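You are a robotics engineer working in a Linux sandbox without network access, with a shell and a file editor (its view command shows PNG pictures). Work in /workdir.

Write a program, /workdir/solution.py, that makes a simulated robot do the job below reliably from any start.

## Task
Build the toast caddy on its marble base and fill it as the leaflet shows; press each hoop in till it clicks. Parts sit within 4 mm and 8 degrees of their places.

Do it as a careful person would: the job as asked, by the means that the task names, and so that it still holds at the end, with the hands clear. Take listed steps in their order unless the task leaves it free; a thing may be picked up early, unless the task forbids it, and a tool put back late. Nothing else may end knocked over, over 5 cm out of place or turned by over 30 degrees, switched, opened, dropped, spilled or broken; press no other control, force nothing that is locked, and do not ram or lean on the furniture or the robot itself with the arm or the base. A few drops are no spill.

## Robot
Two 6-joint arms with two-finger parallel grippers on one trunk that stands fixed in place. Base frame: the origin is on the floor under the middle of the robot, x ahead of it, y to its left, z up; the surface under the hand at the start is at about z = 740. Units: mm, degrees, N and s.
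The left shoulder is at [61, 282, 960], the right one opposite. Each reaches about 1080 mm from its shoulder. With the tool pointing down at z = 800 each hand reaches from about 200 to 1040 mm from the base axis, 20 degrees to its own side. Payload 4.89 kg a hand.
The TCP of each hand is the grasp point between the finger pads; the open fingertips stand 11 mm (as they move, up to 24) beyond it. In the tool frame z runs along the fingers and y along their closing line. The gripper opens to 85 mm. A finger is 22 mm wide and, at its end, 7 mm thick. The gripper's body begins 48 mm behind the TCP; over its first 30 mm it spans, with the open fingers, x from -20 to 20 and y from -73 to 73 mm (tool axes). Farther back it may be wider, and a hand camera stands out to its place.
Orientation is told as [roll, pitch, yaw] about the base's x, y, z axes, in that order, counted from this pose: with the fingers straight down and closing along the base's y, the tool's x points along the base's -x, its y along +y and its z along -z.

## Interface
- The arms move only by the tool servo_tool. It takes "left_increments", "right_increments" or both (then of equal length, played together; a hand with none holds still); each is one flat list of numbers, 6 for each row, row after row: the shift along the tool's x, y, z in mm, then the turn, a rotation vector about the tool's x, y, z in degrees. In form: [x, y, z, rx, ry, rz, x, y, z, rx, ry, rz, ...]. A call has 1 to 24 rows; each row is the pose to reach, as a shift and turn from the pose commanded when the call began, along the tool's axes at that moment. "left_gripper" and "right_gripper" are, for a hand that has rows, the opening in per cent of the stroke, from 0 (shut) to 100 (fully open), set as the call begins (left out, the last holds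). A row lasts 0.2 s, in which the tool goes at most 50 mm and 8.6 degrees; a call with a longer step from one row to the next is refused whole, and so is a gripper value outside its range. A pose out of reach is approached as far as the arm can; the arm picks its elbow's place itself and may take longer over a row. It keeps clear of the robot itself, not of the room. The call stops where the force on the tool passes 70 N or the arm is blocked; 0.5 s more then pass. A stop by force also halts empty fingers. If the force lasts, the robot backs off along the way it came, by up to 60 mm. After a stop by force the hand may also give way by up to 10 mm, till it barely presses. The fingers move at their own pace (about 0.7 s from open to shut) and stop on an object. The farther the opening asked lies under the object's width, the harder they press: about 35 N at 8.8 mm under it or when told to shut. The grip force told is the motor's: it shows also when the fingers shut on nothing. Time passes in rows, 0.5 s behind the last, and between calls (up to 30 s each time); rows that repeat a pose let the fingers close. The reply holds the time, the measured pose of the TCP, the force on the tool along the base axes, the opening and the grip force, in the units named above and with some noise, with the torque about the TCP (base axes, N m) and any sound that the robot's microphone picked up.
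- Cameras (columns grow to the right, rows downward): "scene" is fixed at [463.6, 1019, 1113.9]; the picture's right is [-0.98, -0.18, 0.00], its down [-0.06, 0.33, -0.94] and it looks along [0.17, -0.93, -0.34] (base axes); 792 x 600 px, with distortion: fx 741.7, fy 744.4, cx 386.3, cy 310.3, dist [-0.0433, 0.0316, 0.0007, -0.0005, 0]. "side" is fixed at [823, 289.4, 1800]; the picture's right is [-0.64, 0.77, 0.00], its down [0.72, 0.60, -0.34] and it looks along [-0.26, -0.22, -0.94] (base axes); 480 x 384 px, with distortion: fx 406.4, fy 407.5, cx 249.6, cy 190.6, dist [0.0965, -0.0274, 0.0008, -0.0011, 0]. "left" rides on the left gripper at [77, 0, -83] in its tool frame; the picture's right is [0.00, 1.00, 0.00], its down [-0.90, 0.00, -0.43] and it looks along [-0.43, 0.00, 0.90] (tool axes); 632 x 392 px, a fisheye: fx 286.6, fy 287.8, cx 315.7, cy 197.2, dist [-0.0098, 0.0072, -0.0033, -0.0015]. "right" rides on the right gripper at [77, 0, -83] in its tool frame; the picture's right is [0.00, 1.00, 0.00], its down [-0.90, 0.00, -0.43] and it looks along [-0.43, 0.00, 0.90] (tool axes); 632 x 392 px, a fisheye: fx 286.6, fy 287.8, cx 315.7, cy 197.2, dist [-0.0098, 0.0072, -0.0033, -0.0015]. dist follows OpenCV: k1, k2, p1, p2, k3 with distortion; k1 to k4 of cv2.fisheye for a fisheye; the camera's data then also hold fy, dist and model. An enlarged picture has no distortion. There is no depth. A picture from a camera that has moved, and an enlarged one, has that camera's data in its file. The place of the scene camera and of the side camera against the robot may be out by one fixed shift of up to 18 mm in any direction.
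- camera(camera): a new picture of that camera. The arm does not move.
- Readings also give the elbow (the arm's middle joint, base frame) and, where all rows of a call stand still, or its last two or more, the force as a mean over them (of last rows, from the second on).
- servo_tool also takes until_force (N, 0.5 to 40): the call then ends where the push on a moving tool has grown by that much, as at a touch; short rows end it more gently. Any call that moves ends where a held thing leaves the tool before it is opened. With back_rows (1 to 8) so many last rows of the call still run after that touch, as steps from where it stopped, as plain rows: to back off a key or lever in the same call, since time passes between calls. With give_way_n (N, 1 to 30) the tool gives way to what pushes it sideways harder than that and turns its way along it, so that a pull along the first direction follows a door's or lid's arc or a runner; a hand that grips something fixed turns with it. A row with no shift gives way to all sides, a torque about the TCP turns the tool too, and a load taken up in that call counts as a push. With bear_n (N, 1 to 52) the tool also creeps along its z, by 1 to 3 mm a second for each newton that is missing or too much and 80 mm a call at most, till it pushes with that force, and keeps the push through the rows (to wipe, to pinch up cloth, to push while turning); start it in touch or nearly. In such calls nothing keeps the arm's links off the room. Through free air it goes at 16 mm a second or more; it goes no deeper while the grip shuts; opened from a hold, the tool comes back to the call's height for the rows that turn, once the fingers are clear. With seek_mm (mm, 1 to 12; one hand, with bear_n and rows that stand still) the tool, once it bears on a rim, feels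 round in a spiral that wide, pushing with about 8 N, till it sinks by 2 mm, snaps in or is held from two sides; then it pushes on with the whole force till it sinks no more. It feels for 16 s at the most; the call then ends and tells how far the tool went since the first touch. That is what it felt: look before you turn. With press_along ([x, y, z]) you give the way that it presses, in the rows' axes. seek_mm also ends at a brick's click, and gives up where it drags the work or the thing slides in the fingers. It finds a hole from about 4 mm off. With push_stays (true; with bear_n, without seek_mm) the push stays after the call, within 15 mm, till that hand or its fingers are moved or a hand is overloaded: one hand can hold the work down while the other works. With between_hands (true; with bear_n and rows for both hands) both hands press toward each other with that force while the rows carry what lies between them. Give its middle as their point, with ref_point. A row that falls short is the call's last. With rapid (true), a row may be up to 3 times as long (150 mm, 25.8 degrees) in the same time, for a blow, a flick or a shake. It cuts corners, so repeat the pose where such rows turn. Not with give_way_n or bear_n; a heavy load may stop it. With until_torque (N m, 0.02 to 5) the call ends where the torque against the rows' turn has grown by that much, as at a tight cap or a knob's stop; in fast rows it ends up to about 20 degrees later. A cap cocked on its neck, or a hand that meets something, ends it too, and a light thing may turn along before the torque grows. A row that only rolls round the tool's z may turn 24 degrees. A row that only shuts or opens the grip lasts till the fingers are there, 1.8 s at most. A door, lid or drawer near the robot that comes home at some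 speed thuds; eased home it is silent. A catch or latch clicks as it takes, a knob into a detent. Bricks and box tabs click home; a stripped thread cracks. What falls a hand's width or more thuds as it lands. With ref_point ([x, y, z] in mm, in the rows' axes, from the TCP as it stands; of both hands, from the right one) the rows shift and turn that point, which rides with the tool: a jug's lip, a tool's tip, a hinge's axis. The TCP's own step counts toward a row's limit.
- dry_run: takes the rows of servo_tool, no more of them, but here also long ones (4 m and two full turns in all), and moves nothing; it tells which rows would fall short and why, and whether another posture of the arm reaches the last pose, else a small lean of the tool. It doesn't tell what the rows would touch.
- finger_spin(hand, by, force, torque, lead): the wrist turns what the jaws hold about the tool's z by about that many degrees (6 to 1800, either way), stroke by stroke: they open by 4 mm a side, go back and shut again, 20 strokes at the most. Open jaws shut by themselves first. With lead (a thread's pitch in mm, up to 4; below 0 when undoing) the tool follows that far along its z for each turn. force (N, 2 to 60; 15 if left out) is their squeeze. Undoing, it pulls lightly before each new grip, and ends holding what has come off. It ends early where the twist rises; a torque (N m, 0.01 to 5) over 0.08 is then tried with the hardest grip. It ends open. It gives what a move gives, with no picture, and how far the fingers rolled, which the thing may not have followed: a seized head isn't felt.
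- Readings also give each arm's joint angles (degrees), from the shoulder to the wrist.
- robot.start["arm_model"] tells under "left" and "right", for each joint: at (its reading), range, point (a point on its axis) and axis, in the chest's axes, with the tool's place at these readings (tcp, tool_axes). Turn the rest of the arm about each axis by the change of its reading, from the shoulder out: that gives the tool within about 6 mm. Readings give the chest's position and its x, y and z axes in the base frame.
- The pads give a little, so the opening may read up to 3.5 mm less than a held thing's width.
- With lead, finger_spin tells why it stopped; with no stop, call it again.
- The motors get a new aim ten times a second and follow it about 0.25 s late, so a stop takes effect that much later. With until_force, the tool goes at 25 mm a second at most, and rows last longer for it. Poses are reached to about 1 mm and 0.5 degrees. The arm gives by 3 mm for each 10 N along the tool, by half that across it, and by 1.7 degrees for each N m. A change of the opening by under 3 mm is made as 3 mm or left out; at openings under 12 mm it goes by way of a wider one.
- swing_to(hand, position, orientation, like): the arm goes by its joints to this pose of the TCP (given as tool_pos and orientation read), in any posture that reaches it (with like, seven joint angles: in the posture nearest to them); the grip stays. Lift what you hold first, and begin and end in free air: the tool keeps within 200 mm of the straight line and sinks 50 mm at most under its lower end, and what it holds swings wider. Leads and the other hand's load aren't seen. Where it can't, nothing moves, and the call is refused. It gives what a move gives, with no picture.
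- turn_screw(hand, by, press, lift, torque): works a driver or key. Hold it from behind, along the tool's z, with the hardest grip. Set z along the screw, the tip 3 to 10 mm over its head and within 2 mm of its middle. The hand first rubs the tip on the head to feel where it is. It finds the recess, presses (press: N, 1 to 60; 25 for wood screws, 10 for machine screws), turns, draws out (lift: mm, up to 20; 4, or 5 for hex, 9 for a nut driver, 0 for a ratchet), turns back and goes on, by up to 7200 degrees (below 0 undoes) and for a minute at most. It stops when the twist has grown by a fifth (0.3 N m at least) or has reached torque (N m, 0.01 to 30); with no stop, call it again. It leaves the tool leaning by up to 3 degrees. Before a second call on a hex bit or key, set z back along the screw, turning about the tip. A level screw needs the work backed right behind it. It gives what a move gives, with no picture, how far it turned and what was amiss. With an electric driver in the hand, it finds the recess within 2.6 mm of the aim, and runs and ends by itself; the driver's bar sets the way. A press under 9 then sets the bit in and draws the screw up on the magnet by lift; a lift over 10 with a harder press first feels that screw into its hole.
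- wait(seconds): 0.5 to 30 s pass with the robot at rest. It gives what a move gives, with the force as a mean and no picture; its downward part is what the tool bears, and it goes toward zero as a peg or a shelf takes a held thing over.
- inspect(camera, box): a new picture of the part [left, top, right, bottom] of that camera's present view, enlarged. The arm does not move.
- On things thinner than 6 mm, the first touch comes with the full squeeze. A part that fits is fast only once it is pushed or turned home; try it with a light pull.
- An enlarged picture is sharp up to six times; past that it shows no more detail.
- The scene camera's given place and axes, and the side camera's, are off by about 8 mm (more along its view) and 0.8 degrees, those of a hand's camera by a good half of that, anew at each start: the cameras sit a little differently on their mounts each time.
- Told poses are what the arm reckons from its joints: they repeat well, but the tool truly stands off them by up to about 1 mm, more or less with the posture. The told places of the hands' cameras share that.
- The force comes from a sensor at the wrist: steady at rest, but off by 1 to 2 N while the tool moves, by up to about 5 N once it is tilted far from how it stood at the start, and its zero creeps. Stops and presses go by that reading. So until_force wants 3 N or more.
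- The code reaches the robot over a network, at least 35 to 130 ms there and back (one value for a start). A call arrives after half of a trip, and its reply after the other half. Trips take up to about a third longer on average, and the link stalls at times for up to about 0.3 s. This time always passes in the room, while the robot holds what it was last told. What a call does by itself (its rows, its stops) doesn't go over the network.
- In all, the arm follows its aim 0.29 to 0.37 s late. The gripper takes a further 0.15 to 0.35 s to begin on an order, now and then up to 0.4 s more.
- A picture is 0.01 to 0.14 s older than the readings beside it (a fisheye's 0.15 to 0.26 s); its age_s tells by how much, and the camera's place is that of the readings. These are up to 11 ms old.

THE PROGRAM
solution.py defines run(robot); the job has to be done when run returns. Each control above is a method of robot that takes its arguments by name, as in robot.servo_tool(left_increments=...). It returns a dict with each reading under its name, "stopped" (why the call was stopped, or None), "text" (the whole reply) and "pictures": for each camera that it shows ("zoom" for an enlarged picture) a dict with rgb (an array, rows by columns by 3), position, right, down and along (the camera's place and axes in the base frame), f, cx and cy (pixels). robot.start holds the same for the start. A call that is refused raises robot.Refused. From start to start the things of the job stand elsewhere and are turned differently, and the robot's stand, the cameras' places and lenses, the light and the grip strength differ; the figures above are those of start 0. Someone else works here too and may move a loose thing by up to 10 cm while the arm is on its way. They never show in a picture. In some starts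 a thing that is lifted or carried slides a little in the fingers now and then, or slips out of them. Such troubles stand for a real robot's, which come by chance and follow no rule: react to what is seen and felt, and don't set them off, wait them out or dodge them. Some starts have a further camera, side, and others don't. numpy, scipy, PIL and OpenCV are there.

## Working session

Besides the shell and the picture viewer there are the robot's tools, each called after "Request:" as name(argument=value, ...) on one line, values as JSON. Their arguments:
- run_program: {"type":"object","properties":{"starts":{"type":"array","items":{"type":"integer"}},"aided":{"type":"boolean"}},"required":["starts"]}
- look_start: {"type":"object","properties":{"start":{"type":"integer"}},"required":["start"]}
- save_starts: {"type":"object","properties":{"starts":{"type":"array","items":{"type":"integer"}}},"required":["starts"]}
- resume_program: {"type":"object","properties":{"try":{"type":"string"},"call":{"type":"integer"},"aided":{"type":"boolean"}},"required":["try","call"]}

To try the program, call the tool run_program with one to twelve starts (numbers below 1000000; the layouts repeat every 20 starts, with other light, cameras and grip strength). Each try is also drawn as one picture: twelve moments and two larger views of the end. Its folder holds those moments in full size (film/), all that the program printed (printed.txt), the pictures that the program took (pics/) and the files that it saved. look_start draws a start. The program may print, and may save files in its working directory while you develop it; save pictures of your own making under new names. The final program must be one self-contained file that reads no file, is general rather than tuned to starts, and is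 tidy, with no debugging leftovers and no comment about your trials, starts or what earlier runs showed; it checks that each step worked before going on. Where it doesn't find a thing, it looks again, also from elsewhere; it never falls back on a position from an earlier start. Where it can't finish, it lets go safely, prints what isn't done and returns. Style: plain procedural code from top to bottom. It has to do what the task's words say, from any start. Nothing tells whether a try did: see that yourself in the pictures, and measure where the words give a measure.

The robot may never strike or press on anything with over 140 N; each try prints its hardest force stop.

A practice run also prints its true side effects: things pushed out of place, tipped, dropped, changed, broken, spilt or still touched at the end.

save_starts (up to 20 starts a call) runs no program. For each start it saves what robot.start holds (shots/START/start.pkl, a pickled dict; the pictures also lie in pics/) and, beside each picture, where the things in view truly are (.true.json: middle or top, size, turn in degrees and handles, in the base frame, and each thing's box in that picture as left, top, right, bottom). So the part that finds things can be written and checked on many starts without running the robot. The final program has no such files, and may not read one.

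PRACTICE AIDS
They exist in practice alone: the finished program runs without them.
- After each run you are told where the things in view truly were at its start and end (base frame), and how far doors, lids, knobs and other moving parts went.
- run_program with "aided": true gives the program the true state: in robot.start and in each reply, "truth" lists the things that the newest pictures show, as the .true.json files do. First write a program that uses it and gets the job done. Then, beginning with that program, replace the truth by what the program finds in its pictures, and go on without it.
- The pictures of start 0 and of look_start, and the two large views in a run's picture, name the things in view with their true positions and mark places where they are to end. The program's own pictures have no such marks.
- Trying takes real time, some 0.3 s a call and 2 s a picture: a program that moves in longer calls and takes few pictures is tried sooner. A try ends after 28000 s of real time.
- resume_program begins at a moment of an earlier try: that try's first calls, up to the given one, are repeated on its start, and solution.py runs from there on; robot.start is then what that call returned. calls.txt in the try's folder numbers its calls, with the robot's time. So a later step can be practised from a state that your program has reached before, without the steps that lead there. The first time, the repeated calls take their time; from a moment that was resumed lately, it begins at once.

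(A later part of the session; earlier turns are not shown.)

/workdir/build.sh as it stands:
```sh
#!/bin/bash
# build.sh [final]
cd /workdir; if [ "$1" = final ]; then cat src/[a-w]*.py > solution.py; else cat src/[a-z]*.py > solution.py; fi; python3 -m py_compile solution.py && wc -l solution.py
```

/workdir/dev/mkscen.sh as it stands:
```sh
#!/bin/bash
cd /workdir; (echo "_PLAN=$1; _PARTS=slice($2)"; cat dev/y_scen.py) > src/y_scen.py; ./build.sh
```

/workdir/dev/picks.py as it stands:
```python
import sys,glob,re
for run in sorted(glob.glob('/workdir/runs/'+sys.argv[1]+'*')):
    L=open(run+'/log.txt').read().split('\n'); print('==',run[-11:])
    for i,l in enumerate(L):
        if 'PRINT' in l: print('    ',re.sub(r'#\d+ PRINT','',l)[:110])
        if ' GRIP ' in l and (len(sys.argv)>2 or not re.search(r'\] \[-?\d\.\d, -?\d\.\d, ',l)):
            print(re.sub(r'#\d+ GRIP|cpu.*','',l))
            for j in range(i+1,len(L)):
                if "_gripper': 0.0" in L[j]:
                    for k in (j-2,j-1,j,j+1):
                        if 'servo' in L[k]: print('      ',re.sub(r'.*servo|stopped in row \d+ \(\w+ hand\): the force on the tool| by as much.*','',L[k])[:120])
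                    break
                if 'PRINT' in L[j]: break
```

Request:
run_program(starts=[0,9,12,7], aided=true)

```text
start 0: the program ran to its end; ended at 274 s after 146 calls; force stops 0; side effects: none; picture: runs/025_start0/film.png
truly, at the start (base frame, mm): marble caddy base middle [670.0, 97.0, 751.0], turned -4.0 degrees; red jam pot middle [499.0, 416.0, 762.0], turned -93.0 degrees; blue butter pot middle [599.0, 571.0, 762.0], turned -144.0 degrees; toast triangle middle [675.0, -106.0, 788.0], turned 0.0 degrees; toast triangle middle [675.0, -172.0, 788.0], turned 0.0 degrees; toast triangle middle [675.0, -238.0, 788.0], turned 0.0 degrees; toast triangle middle [675.0, -304.0, 788.0], turned 0.0 degrees; copper hoop middle [634.0, 485.0, 783.0], turned 0.0 degrees; copper hoop middle [634.0, 435.0, 783.0], turned 0.0 degrees; copper hoop middle [634.0, 385.0, 783.0], turned 0.0 degrees; copper hoop middle [634.0, 335.0, 783.0], turned 0.0 degrees; copper hoop middle [634.0, 285.0, 783.0], turned 0.0 degrees; blue cooling board middle [694.0, -205.0, 759.0], turned -90.0 degrees; black parts board middle [694.0, 385.0, 752.0], turned -90.0 degrees; napkin middle [676.0, -470.0, 763.0], its own corners [[683.0, -485.0, 741.0], [739.0, -551.0, 745.0], [752.0, -479.0, 771.0], [557.0, -383.0, 743.0]], 23% lying open; leaflet middle [959.0, 113.0, 873.0], turned -93.0 degrees
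truly, at the end (base frame, mm): marble caddy base middle [670.0, 97.0, 751.0], turned -4.0 degrees; red jam pot middle [499.0, 416.0, 762.0], turned -93.0 degrees; blue butter pot middle [676.0, 179.0, 768.0], turned -148.0 degrees; toast triangle middle [675.0, -106.0, 788.0], turned 0.0 degrees; toast triangle middle [675.0, -172.0, 788.0], turned 0.0 degrees; toast triangle middle [675.0, -238.0, 788.0], turned 0.0 degrees; toast triangle middle [675.0, -304.0, 788.0], turned 0.0 degrees; copper hoop middle [634.0, 485.0, 783.0], turned 0.0 degrees; copper hoop middle [634.0, 435.0, 783.0], turned 0.0 degrees; copper hoop middle [634.0, 385.0, 783.0], turned 0.0 degrees; copper hoop middle [634.0, 335.0, 783.0], turned 0.0 degrees; copper hoop middle [634.0, 285.0, 783.0], turned 0.0 degrees; napkin middle [676.0, -470.0, 763.0], its own corners [[683.0, -485.0, 741.0], [739.0, -551.0, 745.0], [752.0, -479.0, 771.0], [557.0, -383.0, 743.0]], 23% lying open; black parts board middle [694.0, 385.0, 752.0], turned -90.0 degrees
83 butter pot: the pot has been set down for a better grip
160 jam pot: no hand can get at the pot
176 jam pot: no hand can get at the pot
192 jam pot: no hand can get at the pot
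208 jam pot: no hand can get at the pot
223 jam pot: no hand can get at the pot
239 jam pot: no hand can get at the pot
254 jam pot: no hand can get at the pot
270 jam pot: no hand can get at the pot
274 Not done: jam pot

start 9: the program ran to its end; ended at 165 s after 91 calls; force stops 0; side effects: none; picture: runs/025_start9/film.png
truly, at the start (base frame, mm): marble caddy base middle [598.0, 51.0, 751.0], turned -18.0 degrees; red jam pot middle [759.0, 23.0, 762.0], turned 3.0 degrees; blue butter pot middle [446.0, 405.0, 762.0], turned -95.0 degrees; toast triangle middle [625.0, -156.0, 788.0], turned 0.0 degrees; toast triangle middle [625.0, -222.0, 788.0], turned 0.0 degrees; toast triangle middle [625.0, -288.0, 788.0], turned 0.0 degrees; toast triangle middle [625.0, -354.0, 788.0], turned 0.0 degrees; copper hoop middle [582.0, 465.0, 783.0], turned -2.0 degrees; copper hoop middle [580.0, 415.0, 783.0], turned -2.0 degrees; copper hoop middle [578.0, 365.0, 783.0], turned -2.0 degrees; copper hoop middle [576.0, 315.0, 783.0], turned -2.0 degrees; copper hoop middle [574.0, 265.0, 783.0], turned -2.0 degrees; black parts board middle [638.0, 363.0, 752.0], turned -92.0 degrees; blue cooling board middle [644.0, -255.0, 759.0], turned -90.0 degrees; napkin middle [626.0, -520.0, 763.0], its own corners [[633.0, -535.0, 741.0], [689.0, -601.0, 745.0], [702.0, -529.0, 771.0], [507.0, -433.0, 743.0]], 23% lying open; leaflet middle [900.0, 56.0, 873.0], turned -90.0 degrees
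truly, at the end (base frame, mm): marble caddy base middle [598.0, 51.0, 751.0], turned -18.0 degrees; red jam pot middle [759.0, 23.0, 762.0], turned 3.0 degrees; blue butter pot middle [446.0, 405.0, 762.0], turned -95.0 degrees; toast triangle middle [625.0, -156.0, 788.0], turned 0.0 degrees; toast triangle middle [625.0, -222.0, 788.0], turned 0.0 degrees; toast triangle middle [625.0, -288.0, 788.0], turned 0.0 degrees; toast triangle middle [625.0, -354.0, 788.0], turned 0.0 degrees; copper hoop middle [582.0, 465.0, 783.0], turned -2.0 degrees; copper hoop middle [580.0, 415.0, 783.0], turned -2.0 degrees; copper hoop middle [578.0, 365.0, 783.0], turned -2.0 degrees; copper hoop middle [576.0, 315.0, 783.0], turned -2.0 degrees; copper hoop middle [574.0, 265.0, 783.0], turned -2.0 degrees; napkin middle [626.0, -520.0, 763.0], its own corners [[633.0, -535.0, 741.0], [689.0, -601.0, 745.0], [702.0, -529.0, 771.0], [507.0, -433.0, 743.0]], 23% lying open; black parts board middle [638.0, 363.0, 752.0], turned -92.0 degrees; blue cooling board middle [644.0, -255.0, 759.0], turned -90.0 degrees
51 butter pot: no hand can get at the pot
67 butter pot: no hand can get at the pot
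83 butter pot: no hand can get at the pot
98 butter pot: no hand can get at the pot
114 butter pot: no hand can get at the pot
130 butter pot: no hand can get at the pot
145 butter pot: no hand can get at the pot
161 butter pot: no hand can get at the pot
165 Not done: butter pot, jam pot

start 12: the program ran to its end; ended at 286 s after 152 calls; force stops 0; side effects: none; picture: runs/025_start12/film.png
truly, at the start (base frame, mm): marble caddy base middle [569.0, -71.0, 751.0], turned 5.0 degrees; red jam pot middle [631.0, 96.0, 772.0], turned -161.0 degrees; blue butter pot middle [451.0, 26.0, 762.0], turned 129.0 degrees; toast triangle middle [575.0, -256.0, 788.0], turned 0.0 degrees; toast triangle middle [575.0, -322.0, 788.0], turned 0.0 degrees; toast triangle middle [575.0, -388.0, 788.0], turned 0.0 degrees; toast triangle middle [575.0, -454.0, 788.0], turned 0.0 degrees; copper hoop middle [534.0, 335.0, 783.0], turned 0.0 degrees; copper hoop middle [534.0, 285.0, 783.0], turned 0.0 degrees; copper hoop middle [534.0, 235.0, 783.0], turned 0.0 degrees; copper hoop middle [534.0, 185.0, 783.0], turned 0.0 degrees; copper hoop middle [534.0, 135.0, 783.0], turned 0.0 degrees; blue cooling board middle [594.0, -355.0, 759.0], turned -90.0 degrees; napkin middle [576.0, -620.0, 763.0], its own corners [[583.0, -635.0, 741.0], [639.0, -701.0, 745.0], [652.0, -629.0, 771.0], [457.0, -533.0, 743.0]], 23% lying open; black parts board middle [594.0, 235.0, 752.0], turned -90.0 degrees; leaflet middle [858.0, -46.0, 873.0], turned -92.0 degrees
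truly, at the end (base frame, mm): marble caddy base middle [569.0, -71.0, 751.0], turned 5.0 degrees; red jam pot middle [577.0, -155.0, 768.0], turned 19.0 degrees; blue butter pot middle [561.0, 12.0, 768.0], turned 141.0 degrees; toast triangle middle [575.0, -256.0, 788.0], turned 0.0 degrees; toast triangle middle [575.0, -322.0, 788.0], turned 0.0 degrees; toast triangle middle [575.0, -388.0, 788.0], turned 0.0 degrees; toast triangle middle [575.0, -454.0, 788.0], turned 0.0 degrees; copper hoop middle [534.0, 335.0, 783.0], turned 0.0 degrees; copper hoop middle [534.0, 285.0, 783.0], turned 0.0 degrees; copper hoop middle [534.0, 235.0, 783.0], turned 0.0 degrees; copper hoop middle [534.0, 185.0, 783.0], turned 0.0 degrees; copper hoop middle [534.0, 135.0, 783.0], turned 0.0 degrees; napkin middle [576.0, -620.0, 763.0], its own corners [[583.0, -635.0, 741.0], [639.0, -701.0, 745.0], [652.0, -629.0, 771.0], [457.0, -533.0, 743.0]], 23% lying open; blue cooling board middle [594.0, -355.0, 759.0], turned -90.0 degrees; black parts board middle [594.0, 235.0, 752.0], turned -90.0 degrees
81 butter pot: the pot has been set down for a better grip
196 jam pot: the pot has been set down for a better grip
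226 jam pot: the pot is not where it was
286 The caddy is built and filled.

start 7: the program ran to its end; ended at 255 s after 125 calls; force stops 0; side effects: none; picture: runs/025_start7/film.png
truly, at the start (base frame, mm): marble caddy base middle [675.0, 37.0, 751.0], turned 8.0 degrees; red jam pot middle [720.0, 389.0, 772.0], turned 104.0 degrees; blue butter pot middle [600.0, 519.0, 762.0], turned -23.0 degrees; toast triangle middle [675.0, -156.0, 788.0], turned 0.0 degrees; toast triangle middle [675.0, -222.0, 788.0], turned 0.0 degrees; toast triangle middle [675.0, -288.0, 788.0], turned 0.0 degrees; toast triangle middle [675.0, -354.0, 788.0], turned 0.0 degrees; copper hoop middle [634.0, 435.0, 783.0], turned 0.0 degrees; copper hoop middle [634.0, 385.0, 783.0], turned 0.0 degrees; copper hoop middle [634.0, 335.0, 783.0], turned 0.0 degrees; copper hoop middle [634.0, 285.0, 783.0], turned 0.0 degrees; copper hoop middle [634.0, 235.0, 783.0], turned 0.0 degrees; black parts board middle [694.0, 335.0, 752.0], turned -90.0 degrees; blue cooling board middle [694.0, -255.0, 759.0], turned -90.0 degrees; napkin middle [676.0, -520.0, 763.0], its own corners [[683.0, -535.0, 741.0], [739.0, -601.0, 745.0], [752.0, -529.0, 771.0], [557.0, -433.0, 743.0]], 23% lying open
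truly, at the end (base frame, mm): marble caddy base middle [676.0, 37.0, 751.0], turned 8.0 degrees; red jam pot middle [687.0, -46.0, 768.0], turned -89.0 degrees; blue butter pot middle [662.0, 120.0, 768.0], turned 54.0 degrees; toast triangle middle [675.0, -156.0, 788.0], turned 0.0 degrees; toast triangle middle [675.0, -222.0, 788.0], turned 0.0 degrees; toast triangle middle [675.0, -288.0, 788.0], turned 0.0 degrees; toast triangle middle [675.0, -354.0, 788.0], turned 0.0 degrees; copper hoop middle [634.0, 435.0, 783.0], turned 0.0 degrees; copper hoop middle [634.0, 385.0, 783.0], turned 0.0 degrees; copper hoop middle [634.0, 335.0, 783.0], turned 0.0 degrees; copper hoop middle [634.0, 285.0, 783.0], turned 0.0 degrees; copper hoop middle [634.0, 235.0, 783.0], turned 0.0 degrees; napkin middle [676.0, -520.0, 763.0], its own corners [[683.0, -535.0, 741.0], [739.0, -601.0, 745.0], [752.0, -529.0, 771.0], [557.0, -433.0, 743.0]], 23% lying open; black parts board middle [694.0, 335.0, 752.0], turned -90.0 degrees; blue cooling board middle [694.0, -255.0, 759.0], turned -90.0 degrees
66 butter pot: the pot slipped out of the fingers
255 The caddy is built and filled.
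```

```bash
cd /workdir && python3 dev/picks.py 025_start12 all | cut -c1-170; grep "pick pot" runs/025_start12/log.txt | cut -c1-200; python3 dev/picks.py 025_start7 all | cut -c1-170;  grep -A12 "> set_down" runs/025_start12/log.txt | cut -c1-170 | head -32; dev/mkscen.sh "{1:(-45,'flip'),17:('flip',None),4:(None,'flip')}" "5,7"
```

```text
== 025_start12
  51.6  1 left [451.3, 25.5, 762.0] [-0.1, -0.3, -0.9] tool [446.3  25.6 785.6] yaw/tilt [ -1.  -0. -25.  -0.] open 66.0 clear 47.7 
        left 15 {'until_force': 5.0} [445.5, 25.6, 785.3] [-0.4, -25.6, -0.8] F [0.6, 0.7, -1.1] w 66.3 0.0   
        left 1 {'left_gripper': 0.0} [445.7, 25.7, 785.5] [-0.4, -25.6, -0.8] F [0.2, 1.5, -0.5] w 43.9 40.9   
        left 9 {'until_force': 10} [445.9, 25.7, 817.3] [-0.4, -25.6, -0.8] F [-0.4, 1.1, -2.2] w 43.9 40.5   
       81.3  butter pot: the pot has been set down for a better grip
 112.8  1 left [389.8, 64.8, 762.4] [0.0, -0.2, -5.7] tool [389.7  64.8 787.1] yaw/tilt [-6.  0. -0. -0.] open 66.0 clear 50.0 
        left 16 {'until_force': 5.0} [390.1, 64.8, 787.0] [-0.1, -0.2, -5.8] F [-0.1, 0.5, 0.6] w 66.3 0.1   
        left 1 {'left_gripper': 0.0} [390.0, 64.8, 787.1] [-0.1, -0.2, -5.8] F [-0.2, 0.3, 0.7] w 43.6 40.7   
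        left 9 {'until_force': 10} [390.0, 65.5, 818.7] [-0.1, -0.2, -5.8] F [0.4, 0.3, -1.1] w 43.6 40.3   
 167.3  1 left [631.5, 96.0, 772.8] [0.2, -0.2, 0.0] tool [636.4  95.9 796.4] yaw/tilt [ 0.  0. 25. -0.] open 66.0 clear 50.0 
        left 15 {'until_force': 5.0} [636.8, 96.7, 796.5] [-0.1, 25.0, 0.2] F [0.5, -0.2, 1.8] w 66.3 0.0   
        left 1 {'left_gripper': 0.0} [636.9, 96.7, 796.7] [-0.1, 25.0, 0.2] F [0.3, 0.3, 2.0] w 43.9 40.7   
        left 9 {'until_force': 10} [636.7, 96.8, 829.0] [-0.1, 25.0, 0.2] F [0.1, -0.1, -0.5] w 43.9 40.6   
      196.5  jam pot: the pot has been set down for a better grip
 216.3  1 left [390.4, 54.0, 762.0] [-0.1, -0.2, -0.9] tool [390.3  54.1 786.8] yaw/tilt [-1. -0. -0. -0.] open 66.0 clear 50.0 
      226.0  jam pot: the pot is not where it was
 241.9  1 left [341.4, -1.4, 762.1] [-0.4, -0.2, 2.7] tool [341.3  -1.3 786.8] yaw/tilt [ 3. -0. -0.  0.] open 66.0 clear 50.0 
        left 15 {'until_force': 5.0} [341.3, -1.5, 786.9] [-0.5, -0.3, 2.9] F [0.7, 0.2, 0.4] w 66.3 0.1   
        left 1 {'left_gripper': 0.0} [341.3, -1.6, 787.1] [-0.5, -0.3, 2.9] F [0.3, 0.1, 0.4] w 43.9 40.2   
        left 9 {'until_force': 10} [341.8, -1.8, 819.3] [-0.5, -0.3, 2.9] F [0.3, 0.5, -2.0] w 43.9 40.0   
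      285.5  The caddy is built and filled.
  61.0 #32 FIT12 pick pot_outline [15] sup 0.75 [452.6, 25.5, 762.0] [0.1, -0.4, -0.7] delta [1.3, 0.0, -0.0] [0.2, -0.1, 0.2] ERR [1.6, -0.5, -0.0] true yaw 129.0 tilt 0
 122.6 #63 FIT15 pick pot_outline [24] sup 0.97 [390.6, 64.9, 762.3] [-0.0, -0.6, -5.9] delta [0.8, 0.2, -0.1] [-0.1, -0.3, -0.2] ERR [0.6, -0.1, 0.3] true yaw -140.0 tilt 0
 176.7 #93 FIT25 pick pot_outline [35] sup 0.92 [631.8, 95.9, 772.7] [0.1, -0.3, -0.2] delta [0.3, -0.1, -0.0] [-0.1, -0.1, -0.2] ERR [0.8, -0.1, 0.7] true yaw -161.0 tilt 0
 226.0 #118 FIT28 pick pot_outline [41] sup 0.13 [390.1, 54.1, 762.0] [-0.5, -0.2, -0.9] delta [-0.3, 0.1, -0.0] [-0.3, -0.0, -0.0] ERR [49.1, 55.1, 0.0] true yaw -73.0 tilt 0
 251.4 #134 FIT31 pick pot_outline [47] sup 0.97 [341.9, -1.3, 762.1] [-0.4, -0.4, 2.9] delta [0.5, 0.1, -0.0] [0.0, -0.2, 0.2] ERR [0.9, -0.3, 0.1] true yaw -73.0 tilt 0
== /025_start7
  51.4  1 left [599.7, 518.7, 761.9] [0.2, -0.4, -5.0] tool [599.5 518.6 786.7] yaw/tilt [-5.  0. -0. -0.] open 66.0 clear 50.0 
        left 16 {'until_force': 5.0} [599.4, 518.3, 786.7] [0.3, -0.5, -4.8] F [-0.3, 0.3, 0.7] w 66.5 0.1   
        left 1 {'left_gripper': 0.0} [599.4, 518.4, 786.9] [0.3, -0.5, -4.8] F [0.0, 0.7, 0.6] w 43.9 33.0   
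        left 9 {'until_force': 10} [599.1, 518.0, 818.6] [0.3, -0.5, -4.8] F [0.0, 0.3, -0.2] w 32.9 0.2 stopped in row 9 (left
       65.7  butter pot: the pot slipped out of the fingers
  82.3  1 left [597.9, 508.3, 762.0] [0.1, -0.5, -0.0] tool [597.7 508.3 786.7] yaw/tilt [-0.  0. -0.  0.] open 66.0 clear 50.0 
        left 15 {'until_force': 5.0} [597.5, 508.4, 786.5] [0.3, -0.6, 0.0] F [0.1, -0.1, 0.6] w 66.5 0.2   
        left 1 {'left_gripper': 0.0} [597.5, 508.4, 786.6] [0.3, -0.6, 0.0] F [0.2, -0.2, 0.4] w 43.6 33.0   
        left 9 {'until_force': 10} [597.4, 508.4, 818.9] [0.3, -0.6, 0.0] F [0.1, -0.2, -1.3] w 43.6 32.9   
 144.5  1 left [719.5, 388.7, 772.5] [-0.3, 0.2, -3.5] tool [719.7 388.9 797.2] yaw/tilt [-4. -0.  0.  0.] open 66.0 clear 50.0 
        left 15 {'until_force': 5.0} [719.5, 389.3, 797.9] [-0.6, 0.2, -3.6] F [0.2, 0.0, 0.1] w 66.0 0.1   
        left 1 {'left_gripper': 0.0} [719.5, 389.3, 797.9] [-0.6, 0.2, -3.6] F [0.4, -0.2, 0.3] w 43.9 32.5   
        left 9 {'until_force': 10} [719.4, 389.4, 829.8] [-0.6, 0.2, -3.6] F [0.2, 0.0, -1.6] w 43.9 32.3   
 206.2  1 left [691.4, -41.5, 775.5] [1.0, 40.5, 34.8] tool [704.9 -32.7 794.3] yaw/tilt [34.  1. 41. -0.] open 66.0 clear 16.6 
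        left 16 {'until_force': 5.0} [704.5, -32.6, 794.8] [1.0, 40.8, 34.7] F [0.1, 0.4, -1.8] w 66.0 0.0   
        left 1 {'left_gripper': 0.0} [704.7, -32.6, 794.1] [1.0, 40.8, 34.7] F [0.3, 0.5, -1.7] w 43.6 32.2   
        left 9 {'until_force': 10} [704.7, -32.6, 826.3] [1.0, 40.8, 34.7] F [-0.4, 0.4, -3.1] w 43.6 33.0   
      255.3  The caddy is built and filled.
  65.7 #34 > set_down ['left']
  67.6 #35   servo left 6 {} [446.0, 25.7, 906.1] [-0.4, -25.6, -0.8] F [-0.3, 1.2, -1.9] w 43.9 40.0   
  71.3 #36   servo left 15 {} [389.9, 59.8, 906.5] [0.1, -25.7, 90.0] F [0.5, 0.7, -1.6] w 43.9 40.1   
  72.7 #37   servo left 4 {} [390.2, 59.2, 849.6] [0.1, -25.1, 90.0] F [0.2, 0.0, -1.0] w 43.9 40.2   
  76.5 #38   servo left 20 {'until_force': 5.0} [390.1, 59.9, 785.4] [0.2, -25.0, 89.9] F [0.2, 0.3, 0.5] w 43.9 40.5 stopped in row 15 (left hand): the force on the tool
  78.1 #39   servo left 1 {'left_gripper': 65.9} [390.0, 59.9, 785.4] [0.2, -25.0, 89.9] F [-0.2, 0.7, 0.6] w 55.4 0.1   
  79.8 #40   servo left 5 {} [389.7, 34.7, 840.1] [0.1, -24.9, 89.9] F [0.6, 0.4, -0.8] w 55.4 0.0   
  81.3 #41   servo left 4 {} [389.8, 34.5, 871.8] [0.1, -24.9, 89.9] F [0.9, 0.0, -0.9] w 55.4 0.1   
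  81.3 #41 PRINT butter pot: the pot has been set down for a better grip
  81.3 #41 > recover []
  83.1 #42   servo left 6 {} [389.4, 4.7, 935.2] [0.1, -24.9, 89.9] F [-0.2, 0.6, -0.6] w 55.4 0.1   
  87.0 #43   servo left 16 {} [480.3, 500.2, 1040.4] [0.0, -0.1, 0.1] F [-0.3, 0.0, 0.2] w 55.4 0.1   
  87.0 #43 > install ['butter pot']
--
 181.4 #95 > set_down ['left']
 183.2 #96   servo left 6 {} [636.5, 96.3, 906.0] [-0.1, 25.0, 0.2] F [-0.2, 0.1, 0.3] w 43.9 41.2   
 186.9 #97   servo left 15 {} [390.1, 59.8, 905.0] [0.1, 25.4, 89.7] F [0.2, 0.2, -0.4] w 43.9 40.3   
 188.4 #98   servo left 4 {} [390.6, 59.8, 849.7] [-0.1, 25.0, 90.0] F [0.0, 0.8, 0.0] w 43.9 40.6   
 192.1 #99   servo left 20 {'until_force': 5.0} [390.4, 59.8, 786.6] [-0.2, 25.0, 90.0] F [0.5, 0.4, 0.7] w 43.9 41.1 stopped in row 15 (left hand): the force on the tool
 193.3 #100   servo left 1 {'left_gripper': 65.9} [390.4, 59.8, 786.6] [-0.2, 25.0, 90.0] F [0.2, 0.1, 0.6] w 55.4 0.1   
 195.0 #101   servo left 5 {} [389.9, 85.7, 841.0] [-0.2, 25.0, 90.0] F [-0.8, 0.3, 0.4] w 55.4 0.0   
 196.5 #102   servo left 4 {} [390.1, 85.7, 872.0] [-0.2, 25.0, 90.0] F [-0.5, -0.1, 0.0] w 55.4 0.0   
 196.5 #102 PRINT jam pot: the pot has been set down for a better grip
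 196.5 #102 > recover []
 198.3 #103   servo left 6 {} [390.0, 114.9, 936.0] [-0.2, 25.0, 90.0] F [-0.3, 0.2, -0.4] w 55.4 0.0   
 202.2 #104   servo left 16 {} [480.6, 499.9, 1038.9] [0.0, 0.1, 0.0] F [0.7, 0.0, -0.1] w 55.4 0.0   
 202.2 #104 > install ['jam pot']
1821 solution.py
```

Request:
run_program(starts=[1,17,4], aided=true)

```text
start 1: the program ran to its end; ended at 351 s after 184 calls; force stops 0; side effects: none; picture: runs/026_start1/film.png
truly, at the start (base frame, mm): marble caddy base middle [654.0, -17.0, 751.0], turned 2.0 degrees; red jam pot middle [776.0, 102.0, 762.0], turned 2.0 degrees; blue butter pot middle [775.0, 313.0, 772.0], turned 8.0 degrees; toast triangle middle [674.0, -207.0, 788.0], turned 0.0 degrees; toast triangle middle [674.0, -273.0, 788.0], turned 0.0 degrees; toast triangle middle [674.0, -339.0, 788.0], turned 0.0 degrees; toast triangle middle [674.0, -405.0, 788.0], turned 0.0 degrees; copper hoop middle [623.0, 396.0, 783.0], turned 1.0 degrees; copper hoop middle [625.0, 346.0, 783.0], turned 1.0 degrees; copper hoop middle [626.0, 296.0, 783.0], turned 1.0 degrees; copper hoop middle [627.0, 246.0, 783.0], turned 1.0 degrees; copper hoop middle [628.0, 196.0, 783.0], turned 1.0 degrees; black parts board middle [686.0, 297.0, 752.0], turned -89.0 degrees; blue cooling board middle [693.0, -306.0, 759.0], turned -90.0 degrees; napkin middle [676.0, -570.0, 763.0], its own corners [[683.0, -585.0, 741.0], [739.0, -651.0, 745.0], [752.0, -579.0, 771.0], [557.0, -483.0, 743.0]], 23% lying open; leaflet middle [954.0, -4.0, 873.0], turned -90.0 degrees
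truly, at the end (base frame, mm): marble caddy base middle [654.0, -17.0, 751.0], turned 2.0 degrees; red jam pot middle [656.0, -100.0, 768.0], turned 48.0 degrees; blue butter pot middle [650.0, 66.0, 768.0], turned 12.0 degrees; toast triangle middle [674.0, -207.0, 788.0], turned 0.0 degrees; toast triangle middle [674.0, -273.0, 788.0], turned 0.0 degrees; toast triangle middle [674.0, -339.0, 788.0], turned 0.0 degrees; toast triangle middle [674.0, -405.0, 788.0], turned 0.0 degrees; copper hoop middle [623.0, 396.0, 783.0], turned 1.0 degrees; copper hoop middle [625.0, 346.0, 783.0], turned 1.0 degrees; copper hoop middle [626.0, 296.0, 783.0], turned 1.0 degrees; copper hoop middle [627.0, 246.0, 783.0], turned 1.0 degrees; copper hoop middle [628.0, 196.0, 783.0], turned 1.0 degrees; napkin middle [676.0, -570.0, 763.0], its own corners [[683.0, -585.0, 741.0], [739.0, -651.0, 745.0], [752.0, -579.0, 771.0], [557.0, -483.0, 743.0]], 23% lying open; black parts board middle [686.0, 297.0, 752.0], turned -89.0 degrees; blue cooling board middle [693.0, -306.0, 759.0], turned -90.0 degrees
80 butter pot: the pot has been set down for a better grip
108 butter pot: the hand met something on its way down
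261 jam pot: the pot has been set down for a better grip
351 The caddy is built and filled.

start 17: the program ran to its end; ended at 337 s after 174 calls; force stops 0; side effects: none; picture: runs/026_start17/film.png
truly, at the start (base frame, mm): marble caddy base middle [615.0, 51.0, 751.0], turned -2.0 degrees; red jam pot middle [729.0, 424.0, 772.0], turned 32.0 degrees; blue butter pot middle [715.0, 149.0, 762.0], turned 5.0 degrees; toast triangle middle [605.0, -153.0, 788.0], turned 1.0 degrees; toast triangle middle [607.0, -219.0, 788.0], turned 1.0 degrees; toast triangle middle [608.0, -285.0, 788.0], turned 1.0 degrees; toast triangle middle [610.0, -351.0, 788.0], turned 1.0 degrees; copper hoop middle [584.0, 435.0, 783.0], turned 0.0 degrees; copper hoop middle [584.0, 385.0, 783.0], turned 0.0 degrees; copper hoop middle [584.0, 335.0, 783.0], turned 0.0 degrees; copper hoop middle [584.0, 285.0, 783.0], turned 0.0 degrees; copper hoop middle [584.0, 235.0, 783.0], turned 0.0 degrees; blue cooling board middle [626.0, -252.0, 759.0], turned -89.0 degrees; black parts board middle [644.0, 335.0, 752.0], turned -90.0 degrees; napkin middle [627.0, -520.0, 763.0], its own corners [[633.0, -535.0, 741.0], [690.0, -601.0, 745.0], [702.0, -529.0, 771.0], [507.0, -433.0, 743.0]], 23% lying open
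truly, at the end (base frame, mm): marble caddy base middle [615.0, 51.0, 751.0], turned -2.0 degrees; red jam pot middle [613.0, -32.0, 768.0], turned -140.0 degrees; blue butter pot middle [618.0, 134.0, 768.0], turned -32.0 degrees; toast triangle middle [605.0, -153.0, 788.0], turned 1.0 degrees; toast triangle middle [607.0, -219.0, 788.0], turned 1.0 degrees; toast triangle middle [608.0, -285.0, 788.0], turned 1.0 degrees; toast triangle middle [610.0, -351.0, 788.0], turned 1.0 degrees; copper hoop middle [584.0, 435.0, 783.0], turned 0.0 degrees; copper hoop middle [584.0, 385.0, 783.0], turned 0.0 degrees; copper hoop middle [584.0, 335.0, 783.0], turned 0.0 degrees; copper hoop middle [584.0, 285.0, 783.0], turned 0.0 degrees; copper hoop middle [584.0, 235.0, 783.0], turned 0.0 degrees; napkin middle [627.0, -520.0, 763.0], its own corners [[633.0, -535.0, 741.0], [690.0, -601.0, 745.0], [702.0, -529.0, 771.0], [507.0, -433.0, 743.0]], 23% lying open; black parts board middle [644.0, 335.0, 752.0], turned -90.0 degrees; blue cooling board middle [626.0, -252.0, 759.0], turned -89.0 degrees
134 butter pot: the pot has been set down for a better grip
252 jam pot: the pot slipped out of the fingers
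337 The caddy is built and filled.

start 4: the program ran to its end; ended at 235 s after 131 calls; force stops 0; side effects: none; picture: runs/026_start4/film.png
truly, at the start (base frame, mm): marble caddy base middle [645.0, -5.0, 751.0], turned 11.0 degrees; red jam pot middle [501.0, 173.0, 762.0], turned 91.0 degrees; blue butter pot middle [529.0, 255.0, 768.0], turned 83.0 degrees; toast triangle middle [665.0, -202.0, 788.0], turned -3.0 degrees; toast triangle middle [661.0, -268.0, 788.0], turned -3.0 degrees; toast triangle middle [657.0, -334.0, 788.0], turned -3.0 degrees; toast triangle middle [653.0, -400.0, 788.0], turned -3.0 degrees; copper hoop middle [634.0, 385.0, 783.0], turned 0.0 degrees; copper hoop middle [634.0, 335.0, 783.0], turned 0.0 degrees; copper hoop middle [634.0, 285.0, 783.0], turned 0.0 degrees; copper hoop middle [634.0, 235.0, 783.0], turned 0.0 degrees; copper hoop middle [634.0, 185.0, 783.0], turned 0.0 degrees; blue cooling board middle [678.0, -302.0, 759.0], turned -93.0 degrees; black parts board middle [694.0, 285.0, 752.0], turned -90.0 degrees; napkin middle [676.0, -570.0, 763.0], its own corners [[683.0, -585.0, 741.0], [739.0, -651.0, 745.0], [752.0, -579.0, 771.0], [557.0, -483.0, 743.0]], 23% lying open
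truly, at the end (base frame, mm): marble caddy base middle [645.0, -5.0, 751.0], turned 11.0 degrees; red jam pot middle [501.0, 173.0, 762.0], turned 91.0 degrees; blue butter pot middle [630.0, 77.0, 768.0], turned -5.0 degrees; toast triangle middle [665.0, -202.0, 788.0], turned -3.0 degrees; toast triangle middle [661.0, -268.0, 788.0], turned -3.0 degrees; toast triangle middle [657.0, -334.0, 788.0], turned -3.0 degrees; toast triangle middle [653.0, -400.0, 788.0], turned -3.0 degrees; copper hoop middle [634.0, 385.0, 783.0], turned 0.0 degrees; copper hoop middle [634.0, 335.0, 783.0], turned 0.0 degrees; copper hoop middle [634.0, 285.0, 783.0], turned 0.0 degrees; copper hoop middle [634.0, 235.0, 783.0], turned 0.0 degrees; copper hoop middle [634.0, 185.0, 783.0], turned 0.0 degrees; napkin middle [676.0, -570.0, 763.0], its own corners [[683.0, -585.0, 741.0], [739.0, -651.0, 745.0], [752.0, -579.0, 771.0], [557.0, -483.0, 743.0]], 23% lying open; blue cooling board middle [678.0, -302.0, 759.0], turned -93.0 degrees; black parts board middle [694.0, 285.0, 752.0], turned -90.0 degrees
123 jam pot: no hand can get at the pot
139 jam pot: no hand can get at the pot
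154 jam pot: no hand can get at the pot
170 jam pot: no hand can get at the pot
185 jam pot: no hand can get at the pot
200 jam pot: no hand can get at the pot
216 jam pot: no hand can get at the pot
231 jam pot: no hand can get at the pot
235 Not done: jam pot
```

```bash
cd /workdir && for s in 1 17; do grep -E "GRIP|PRINT|STAGED|pick pot_out|fit_or_widen pot" runs/026_start$s/log.txt | sed -E 's/delta .*ERR/ERR/; s/cpu.*//' | cut -c1-170; echo; done; grep -B7 -A3 "PRINT butter pot: the hand met" runs/026_start1/log.txt | cut -c1-200
```

```text
  50.3 #28 GRIP 1 left [775.6, 312.0, 771.7] [0.0, -0.1, -0.0] tool [767.2 312.  793. ] yaw/tilt [ -0.   0. -45.  -0.] open 66.0 clear 15.4 
  59.9 #32 FIT12 pick pot_outline [15] sup 0.91 [778.5, 311.9, 771.7] [-0.1, 0.1, -0.0] ERR [3.5, -1.1, -0.3] true yaw 8.0 tilt 0
  64.5 #34 STAGED -45
  79.8 #41 PRINT butter pot: the pot has been set down for a better grip
  99.7 #53 GRIP 1 left [390.4, 68.4, 761.6] [-0.1, -0.5, -0.9] tool [390.2  68.5 786.4] yaw/tilt [-1. -0. -1. -0.] open 66.0 clear 50.0 
 108.5 #56 PRINT butter pot: the hand met something on its way down
 123.9 #67 GRIP 1 left [369.6, 119.0, 761.5] [-0.1, -0.6, -0.9] tool [369.4 119.  786.3] yaw/tilt [-1. -0. -1.  0.] open 66.0 clear 50.0 
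 133.5 #71 FIT17 pick pot_outline [26] sup 0.98 [369.8, 119.0, 761.5] [0.0, -0.7, -0.6] ERR [0.8, -0.0, -0.5] true yaw 99.0 tilt 0
 152.1 #80 FIT21 fit_or_widen pot_outline [28, 29] sup 0.77 [650.8, 66.0, 790.8] [-0.3, 1.2, -87.5] ERR [-0.2, 0.0, -0.2] true yaw 12.0 tilt 1
 160.5 #87 FIT24 fit_or_widen pot_outline [30, 31] sup 0.95 [648.8, 66.3, 766.9] [-2.5, 0.7, -87.5] ERR [-1.2, 0.3, -1.1] true yaw 12.0 tilt 0
 179.3 #98 GRIP 1 left [775.3, 102.0, 762.0] [88.8, 84.2, 1.2] tool [773.6 113.9 773.6] yaw/tilt [-88.   6.  -0.  -0.] open 66.0 clear 11.0 
 191.8 #103 FIT31 pick pot_outline [37] sup 0.90 [775.9, 101.9, 761.2] [89.1, 84.2, 1.4] ERR [-0.1, -0.1, -0.8] true yaw 2.0 tilt 90
 215.3 #113 STAGED flip
 230.8 #123 GRIP 1 left [385.9, 85.0, 761.2] [-179.4, 0.4, -158.0] tool [385.7  85.2 785.9] yaw/tilt [ 0. -0. -1.  0.] open 66.0 clear 50.0 
 240.3 #127 FIT34 pick pot_outline [43] sup 0.96 [386.5, 84.8, 761.1] [-179.4, 0.5, -158.2] ERR [0.5, -0.2, -0.9] true yaw -131.0 tilt 180
 260.8 #136 PRINT jam pot: the pot has been set down for a better grip
 280.8 #148 GRIP 1 left [384.8, 50.3, 762.1] [62.3, 89.1, -26.7] tool [384.6  62.4 773.8] yaw/tilt [-89.   0.  -0.  -0.] open 66.0 clear 50.0 
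 293.4 #153 FIT43 pick pot_outline [49] sup 0.89 [385.2, 50.2, 761.3] [61.3, 89.3, -27.5] ERR [0.2, -0.8, -0.7] true yaw 1.0 tilt 90
 331.7 #171 FIT48 fit_or_widen pot_outline [52, 53] sup 0.78 [655.9, -100.1, 786.9] [-0.5, 0.9, 91.9] ERR [-0.1, 0.9, -0.1] true yaw 48.0 tilt 1
 333.2 #174 FIT51 fit_or_widen pot_outline [54, 55] sup 0.78 [656.2, -98.7, 790.7] [0.4, -0.1, 91.2] ERR [0.2, 0.3, -0.3] true yaw 48.0 tilt 1
 341.4 #181 FIT54 fit_or_widen pot_outline [56, 57] sup 0.96 [655.8, -99.8, 767.8] [0.2, 0.2, 91.7] ERR [-0.2, 0.2, -0.2] true yaw 48.0 tilt 0
 351.2 #184 PRINT The caddy is built and filled.

  50.5 #28 GRIP 1 left [714.7, 148.3, 762.9] [-89.3, 74.4, -174.4] tool [716.7 160.6 774.2] yaw/tilt [-85. -15.  -0.   0.] open 66.0 clear 10.7 
  63.6 #33 FIT16 pick pot_outline [15] sup 0.80 [714.9, 148.3, 762.0] [-89.6, 74.4, -174.6] ERR [-0.1, -0.7, -0.0] true yaw 5.0 tilt 90
  87.7 #43 STAGED flip
 103.3 #53 GRIP 1 left [390.1, 75.3, 761.7] [-179.5, 0.4, -138.4] tool [389.9  75.4 786.4] yaw/tilt [ 2. -0. -1.  0.] open 66.0 clear 50.0 
 112.8 #57 FIT19 pick pot_outline [21] sup 0.96 [391.1, 75.1, 761.6] [-179.7, 0.4, -138.4] ERR [1.1, -0.9, -0.4] true yaw 96.0 tilt 180
 133.5 #66 PRINT butter pot: the pot has been set down for a better grip
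 153.8 #78 GRIP 1 left [399.0, 53.8, 762.6] [-18.5, -89.3, 107.4] tool [399.2  65.9 774.2] yaw/tilt [89. -0.  1. -0.] open 66.0 clear 50.0 
 161.9 #82 FIT28 pick pot_outline [27] sup 0.61 [400.3, 53.9, 763.1] [-16.6, -89.2, 104.4] ERR [1.3, -1.1, 1.1] true yaw 180.0 tilt 90
 205.2 #102 FIT33 fit_or_widen pot_outline [30, 31] sup 0.75 [617.6, 134.8, 790.4] [0.8, 0.6, -91.9] ERR [0.6, 0.8, 0.4] true yaw -32.0 tilt 1
 213.5 #109 FIT36 fit_or_widen pot_outline [32, 33] sup 0.92 [618.3, 134.8, 767.8] [0.4, -0.4, -91.9] ERR [0.3, 0.8, -0.2] true yaw -32.0 tilt 0
 234.1 #122 GRIP 1 left [729.0, 423.5, 772.4] [-0.3, 0.5, -0.0] tool [729.2 423.6 797.1] yaw/tilt [-0. -0.  1.  0.] open 66.0 clear 50.0 
 243.5 #126 FIT39 pick pot_outline [40] sup 0.97 [729.6, 423.4, 772.3] [-0.0, 0.1, 0.1] ERR [0.6, -0.6, 0.3] true yaw 32.0 tilt 0
 251.8 #130 PRINT jam pot: the pot slipped out of the fingers
 265.4 #140 GRIP 1 left [666.4, 361.9, 772.9] [-66.7, -88.9, 9.4] tool [673.  351.7 784.6] yaw/tilt [-57.   0.   0.   0.] open 66.0 clear 50.0 
 277.1 #145 FIT42 pick pot_outline [46] sup 0.99 [666.5, 361.8, 772.5] [-46.0, -88.7, -11.3] ERR [-0.5, -1.2, 0.5] true yaw 33.0 tilt 90
 319.0 #164 FIT47 fit_or_widen pot_outline [49, 50] sup 0.82 [613.4, -32.9, 789.3] [-0.3, 0.1, 88.1] ERR [-0.6, -0.9, 0.3] true yaw -140.0 tilt 1
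 327.3 #171 FIT50 fit_or_widen pot_outline [51, 52] sup 0.96 [611.9, -32.5, 767.7] [0.7, -0.5, 88.1] ERR [-1.1, -0.5, -0.3] true yaw -140.0 tilt 0
 336.6 #174 PRINT The caddy is built and filled.

  99.7 #51 FIT13 examine_pot pot_outline [17, 18, 19] sup 0.92 [390.4, 68.4, 761.6] [-0.5, -0.2, 59.1] delta [0.3, 0.9, 0.2] [3.2, -2.3, -0.1] ERR [0.4, -0.6, -0.4] true yaw 98.0 tilt 0
  99.7 #51 FIT14 examine_pot pot_outline [17, 18, 19] sup 0.92 [390.4, 68.4, 761.6] [-0.5, -0.2, 59.1] delta [-0.0, 0.0, 0.0] [0.0, -0.0, -0.0] ERR [0.4, -0.6, -0.4] true yaw 98.0 tilt 0
  99.7 #53 GRIP 1 left [390.4, 68.4, 761.6] [-0.1, -0.5, -0.9] tool [390.2  68.5 786.4] yaw/tilt [-1. -0. -1. -0.] open 66.0 clear 50.0 cpu 0.2
  99.7 #53 > pick ['butter pot', 'left', 66.0]
 104.0 #54   servo left 15 {'left_gripper': 77.6} [389.6, 68.2, 871.4] [-0.3, -0.9, -1.0] F [0.0, -0.9, 0.2] w 66.3 0.1   
 105.4 #55   servo left 4 {} [389.4, 68.0, 851.0] [-0.1, -0.5, -1.0] F [0.3, 0.1, 0.3] w 66.3 0.2   
 108.5 #56   servo left 15 {'until_force': 5.0} [390.6, 68.6, 801.2] [0.1, -0.4, -1.0] F [-0.4, -0.9, 1.8] w 66.3 0.0 stopped in row 13 (left hand): the force on the tool changed by as much as was ask
 108.5 #56 PRINT butter pot: the hand met something on its way down
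 108.5 #56 > recover []
 110.2 #57   servo left 5 {} [390.0, 69.2, 872.1] [-0.1, -0.5, -1.0] F [0.4, -0.3, -0.5] w 66.3 0.2   
 110.2 #57 > install ['butter pot']
```

```bash
cd /workdir && dev/mkscen.sh "{3:('top','toplie'),14:('toplie','top'),11:('well2','well2')}" "0,7"
```

```text
1821 solution.py
```

Request:
run_program(starts=[3,14,11], aided=true)

```text
start 3: the program ran to its end; ended at 482 s after 274 calls; force stops 0; side effects: none; picture: runs/027_start3/film.png
truly, at the start (base frame, mm): marble caddy base middle [568.0, 26.0, 751.0], turned 0.0 degrees; red jam pot middle [675.0, 174.0, 767.0], turned -171.0 degrees; blue butter pot middle [640.0, 258.0, 772.0], turned 98.0 degrees; toast triangle middle [575.0, -156.0, 788.0], turned 0.0 degrees; toast triangle middle [575.0, -222.0, 788.0], turned 0.0 degrees; toast triangle middle [575.0, -288.0, 788.0], turned 0.0 degrees; toast triangle middle [575.0, -354.0, 788.0], turned 0.0 degrees; copper hoop middle [530.0, 445.0, 783.0], turned 0.0 degrees; copper hoop middle [530.0, 395.0, 783.0], turned 0.0 degrees; copper hoop middle [530.0, 345.0, 783.0], turned 0.0 degrees; copper hoop middle [530.0, 295.0, 783.0], turned 0.0 degrees; copper hoop middle [530.0, 245.0, 783.0], turned 0.0 degrees; black parts board middle [590.0, 345.0, 752.0], turned -90.0 degrees; blue cooling board middle [594.0, -255.0, 759.0], turned -90.0 degrees; leaflet middle [860.0, 24.0, 873.0], turned -90.0 degrees; napkin middle [576.0, -520.0, 763.0], its own corners [[583.0, -535.0, 741.0], [639.0, -601.0, 745.0], [652.0, -529.0, 771.0], [457.0, -433.0, 743.0]], 23% lying open
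truly, at the end (base frame, mm): marble caddy base middle [568.0, 26.0, 751.0], turned -1.0 degrees; red jam pot middle [567.0, -58.0, 768.0], turned 6.0 degrees; blue butter pot middle [569.0, 108.0, 768.0], turned -81.0 degrees; toast triangle middle [575.0, -156.0, 788.0], turned 0.0 degrees; toast triangle middle [575.0, -222.0, 788.0], turned 0.0 degrees; toast triangle middle [575.0, -288.0, 788.0], turned 0.0 degrees; toast triangle middle [575.0, -354.0, 788.0], turned 0.0 degrees; copper hoop middle [567.0, -22.0, 779.0], turned -1.0 degrees; copper hoop middle [567.0, 2.0, 779.0], turned 0.0 degrees; copper hoop middle [568.0, 26.0, 779.0], turned -1.0 degrees; copper hoop middle [568.0, 50.0, 779.0], turned -1.0 degrees; copper hoop middle [568.0, 74.0, 779.0], turned -1.0 degrees; napkin middle [576.0, -520.0, 763.0], its own corners [[583.0, -535.0, 741.0], [639.0, -601.0, 745.0], [652.0, -529.0, 771.0], [457.0, -433.0, 743.0]], 23% lying open; black parts board middle [590.0, 345.0, 752.0], turned -90.0 degrees; blue cooling board middle [594.0, -255.0, 759.0], turned -90.0 degrees
482 The caddy is built and filled.

start 14: the program ran to its end; ended at 530 s after 295 calls; force stops 0; side effects: none; picture: runs/027_start14/film.png
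truly, at the start (base frame, mm): marble caddy base middle [744.0, 38.0, 751.0], turned 4.0 degrees; red jam pot middle [795.0, 456.0, 772.0], turned -157.0 degrees; blue butter pot middle [805.0, 240.0, 772.0], turned -145.0 degrees; toast triangle middle [725.0, -156.0, 788.0], turned 0.0 degrees; toast triangle middle [725.0, -222.0, 788.0], turned 0.0 degrees; toast triangle middle [725.0, -288.0, 788.0], turned 0.0 degrees; toast triangle middle [725.0, -354.0, 788.0], turned 0.0 degrees; copper hoop middle [678.0, 429.0, 783.0], turned 0.0 degrees; copper hoop middle [678.0, 379.0, 783.0], turned 0.0 degrees; copper hoop middle [678.0, 329.0, 783.0], turned 0.0 degrees; copper hoop middle [678.0, 279.0, 783.0], turned 0.0 degrees; copper hoop middle [677.0, 229.0, 783.0], turned 0.0 degrees; black parts board middle [738.0, 329.0, 752.0], turned -90.0 degrees; blue cooling board middle [744.0, -255.0, 759.0], turned -90.0 degrees
truly, at the end (base frame, mm): marble caddy base middle [743.0, 38.0, 751.0], turned 4.0 degrees; red jam pot middle [750.0, -46.0, 768.0], turned 35.0 degrees; blue butter pot middle [738.0, 120.0, 768.0], turned -140.0 degrees; toast triangle middle [725.0, -156.0, 788.0], turned 0.0 degrees; toast triangle middle [725.0, -222.0, 788.0], turned 0.0 degrees; toast triangle middle [725.0, -288.0, 788.0], turned 0.0 degrees; toast triangle middle [725.0, -354.0, 788.0], turned 0.0 degrees; copper hoop middle [747.0, -10.0, 779.0], turned 4.0 degrees; copper hoop middle [745.0, 14.0, 779.0], turned 4.0 degrees; copper hoop middle [743.0, 38.0, 779.0], turned 5.0 degrees; copper hoop middle [742.0, 61.0, 779.0], turned 5.0 degrees; copper hoop middle [740.0, 85.0, 779.0], turned 4.0 degrees; napkin middle [726.0, -520.0, 763.0], its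 own corners [[733.0, -535.0, 741.0], [789.0, -601.0, 745.0], [802.0, -529.0, 771.0], [607.0, -433.0, 743.0]], 23% lying open; black parts board middle [738.0, 329.0, 752.0], turned -90.0 degrees
530 The caddy is built and filled.

start 11: the program ran to its end; ended at 517 s after 301 calls; force stops 0; side effects: none; picture: runs/027_start11/film.png
truly, at the start (base frame, mm): marble caddy base middle [694.0, 59.0, 751.0], turned 15.0 degrees; red jam pot middle [555.0, 106.0, 762.0], turned -89.0 degrees; blue butter pot middle [775.0, 452.0, 772.0], turned -146.0 degrees; toast triangle middle [657.0, -143.0, 788.0], turned -2.0 degrees; toast triangle middle [654.0, -209.0, 788.0], turned -2.0 degrees; toast triangle middle [651.0, -275.0, 788.0], turned -2.0 degrees; toast triangle middle [649.0, -341.0, 788.0], turned -2.0 degrees; copper hoop middle [625.0, 458.0, 783.0], turned -1.0 degrees; copper hoop middle [624.0, 408.0, 783.0], turned -1.0 degrees; copper hoop middle [623.0, 358.0, 783.0], turned -1.0 degrees; copper hoop middle [621.0, 308.0, 783.0], turned -1.0 degrees; copper hoop middle [620.0, 258.0, 783.0], turned -1.0 degrees; black parts board middle [683.0, 357.0, 752.0], turned -91.0 degrees; blue cooling board middle [672.0, -243.0, 759.0], turned -92.0 degrees; napkin middle [676.0, -520.0, 763.0], its own corners [[683.0, -535.0, 741.0], [739.0, -601.0, 745.0], [752.0, -529.0, 771.0], [557.0, -433.0, 743.0]], 23% lying open; leaflet middle [954.0, 15.0, 873.0], turned -90.0 degrees
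truly, at the end (base frame, mm): marble caddy base middle [694.0, 59.0, 751.0], turned 15.0 degrees; red jam pot middle [716.0, -21.0, 768.0], turned -160.0 degrees; blue butter pot middle [673.0, 138.0, 768.0], turned -157.0 degrees; toast triangle middle [657.0, -143.0, 788.0], turned -2.0 degrees; toast triangle middle [654.0, -209.0, 788.0], turned -2.0 degrees; toast triangle middle [651.0, -275.0, 788.0], turned -2.0 degrees; toast triangle middle [649.0, -341.0, 788.0], turned -2.0 degrees; copper hoop middle [707.0, 12.0, 779.0], turned 15.0 degrees; copper hoop middle [700.0, 36.0, 779.0], turned 15.0 degrees; copper hoop middle [694.0, 59.0, 779.0], turned 15.0 degrees; copper hoop middle [688.0, 82.0, 779.0], turned 15.0 degrees; copper hoop middle [682.0, 105.0, 779.0], turned 15.0 degrees; napkin middle [676.0, -520.0, 763.0], its own corners [[683.0, -535.0, 741.0], [739.0, -601.0, 745.0], [752.0, -529.0, 771.0], [557.0, -433.0, 743.0]], 23% lying open; black parts board middle [683.0, 357.0, 752.0], turned -91.0 degrees; blue cooling board middle [672.0, -243.0, 759.0], turned -92.0 degrees
331 butter pot: the pot has been set down for a better grip
517 The caddy is built and filled.
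```

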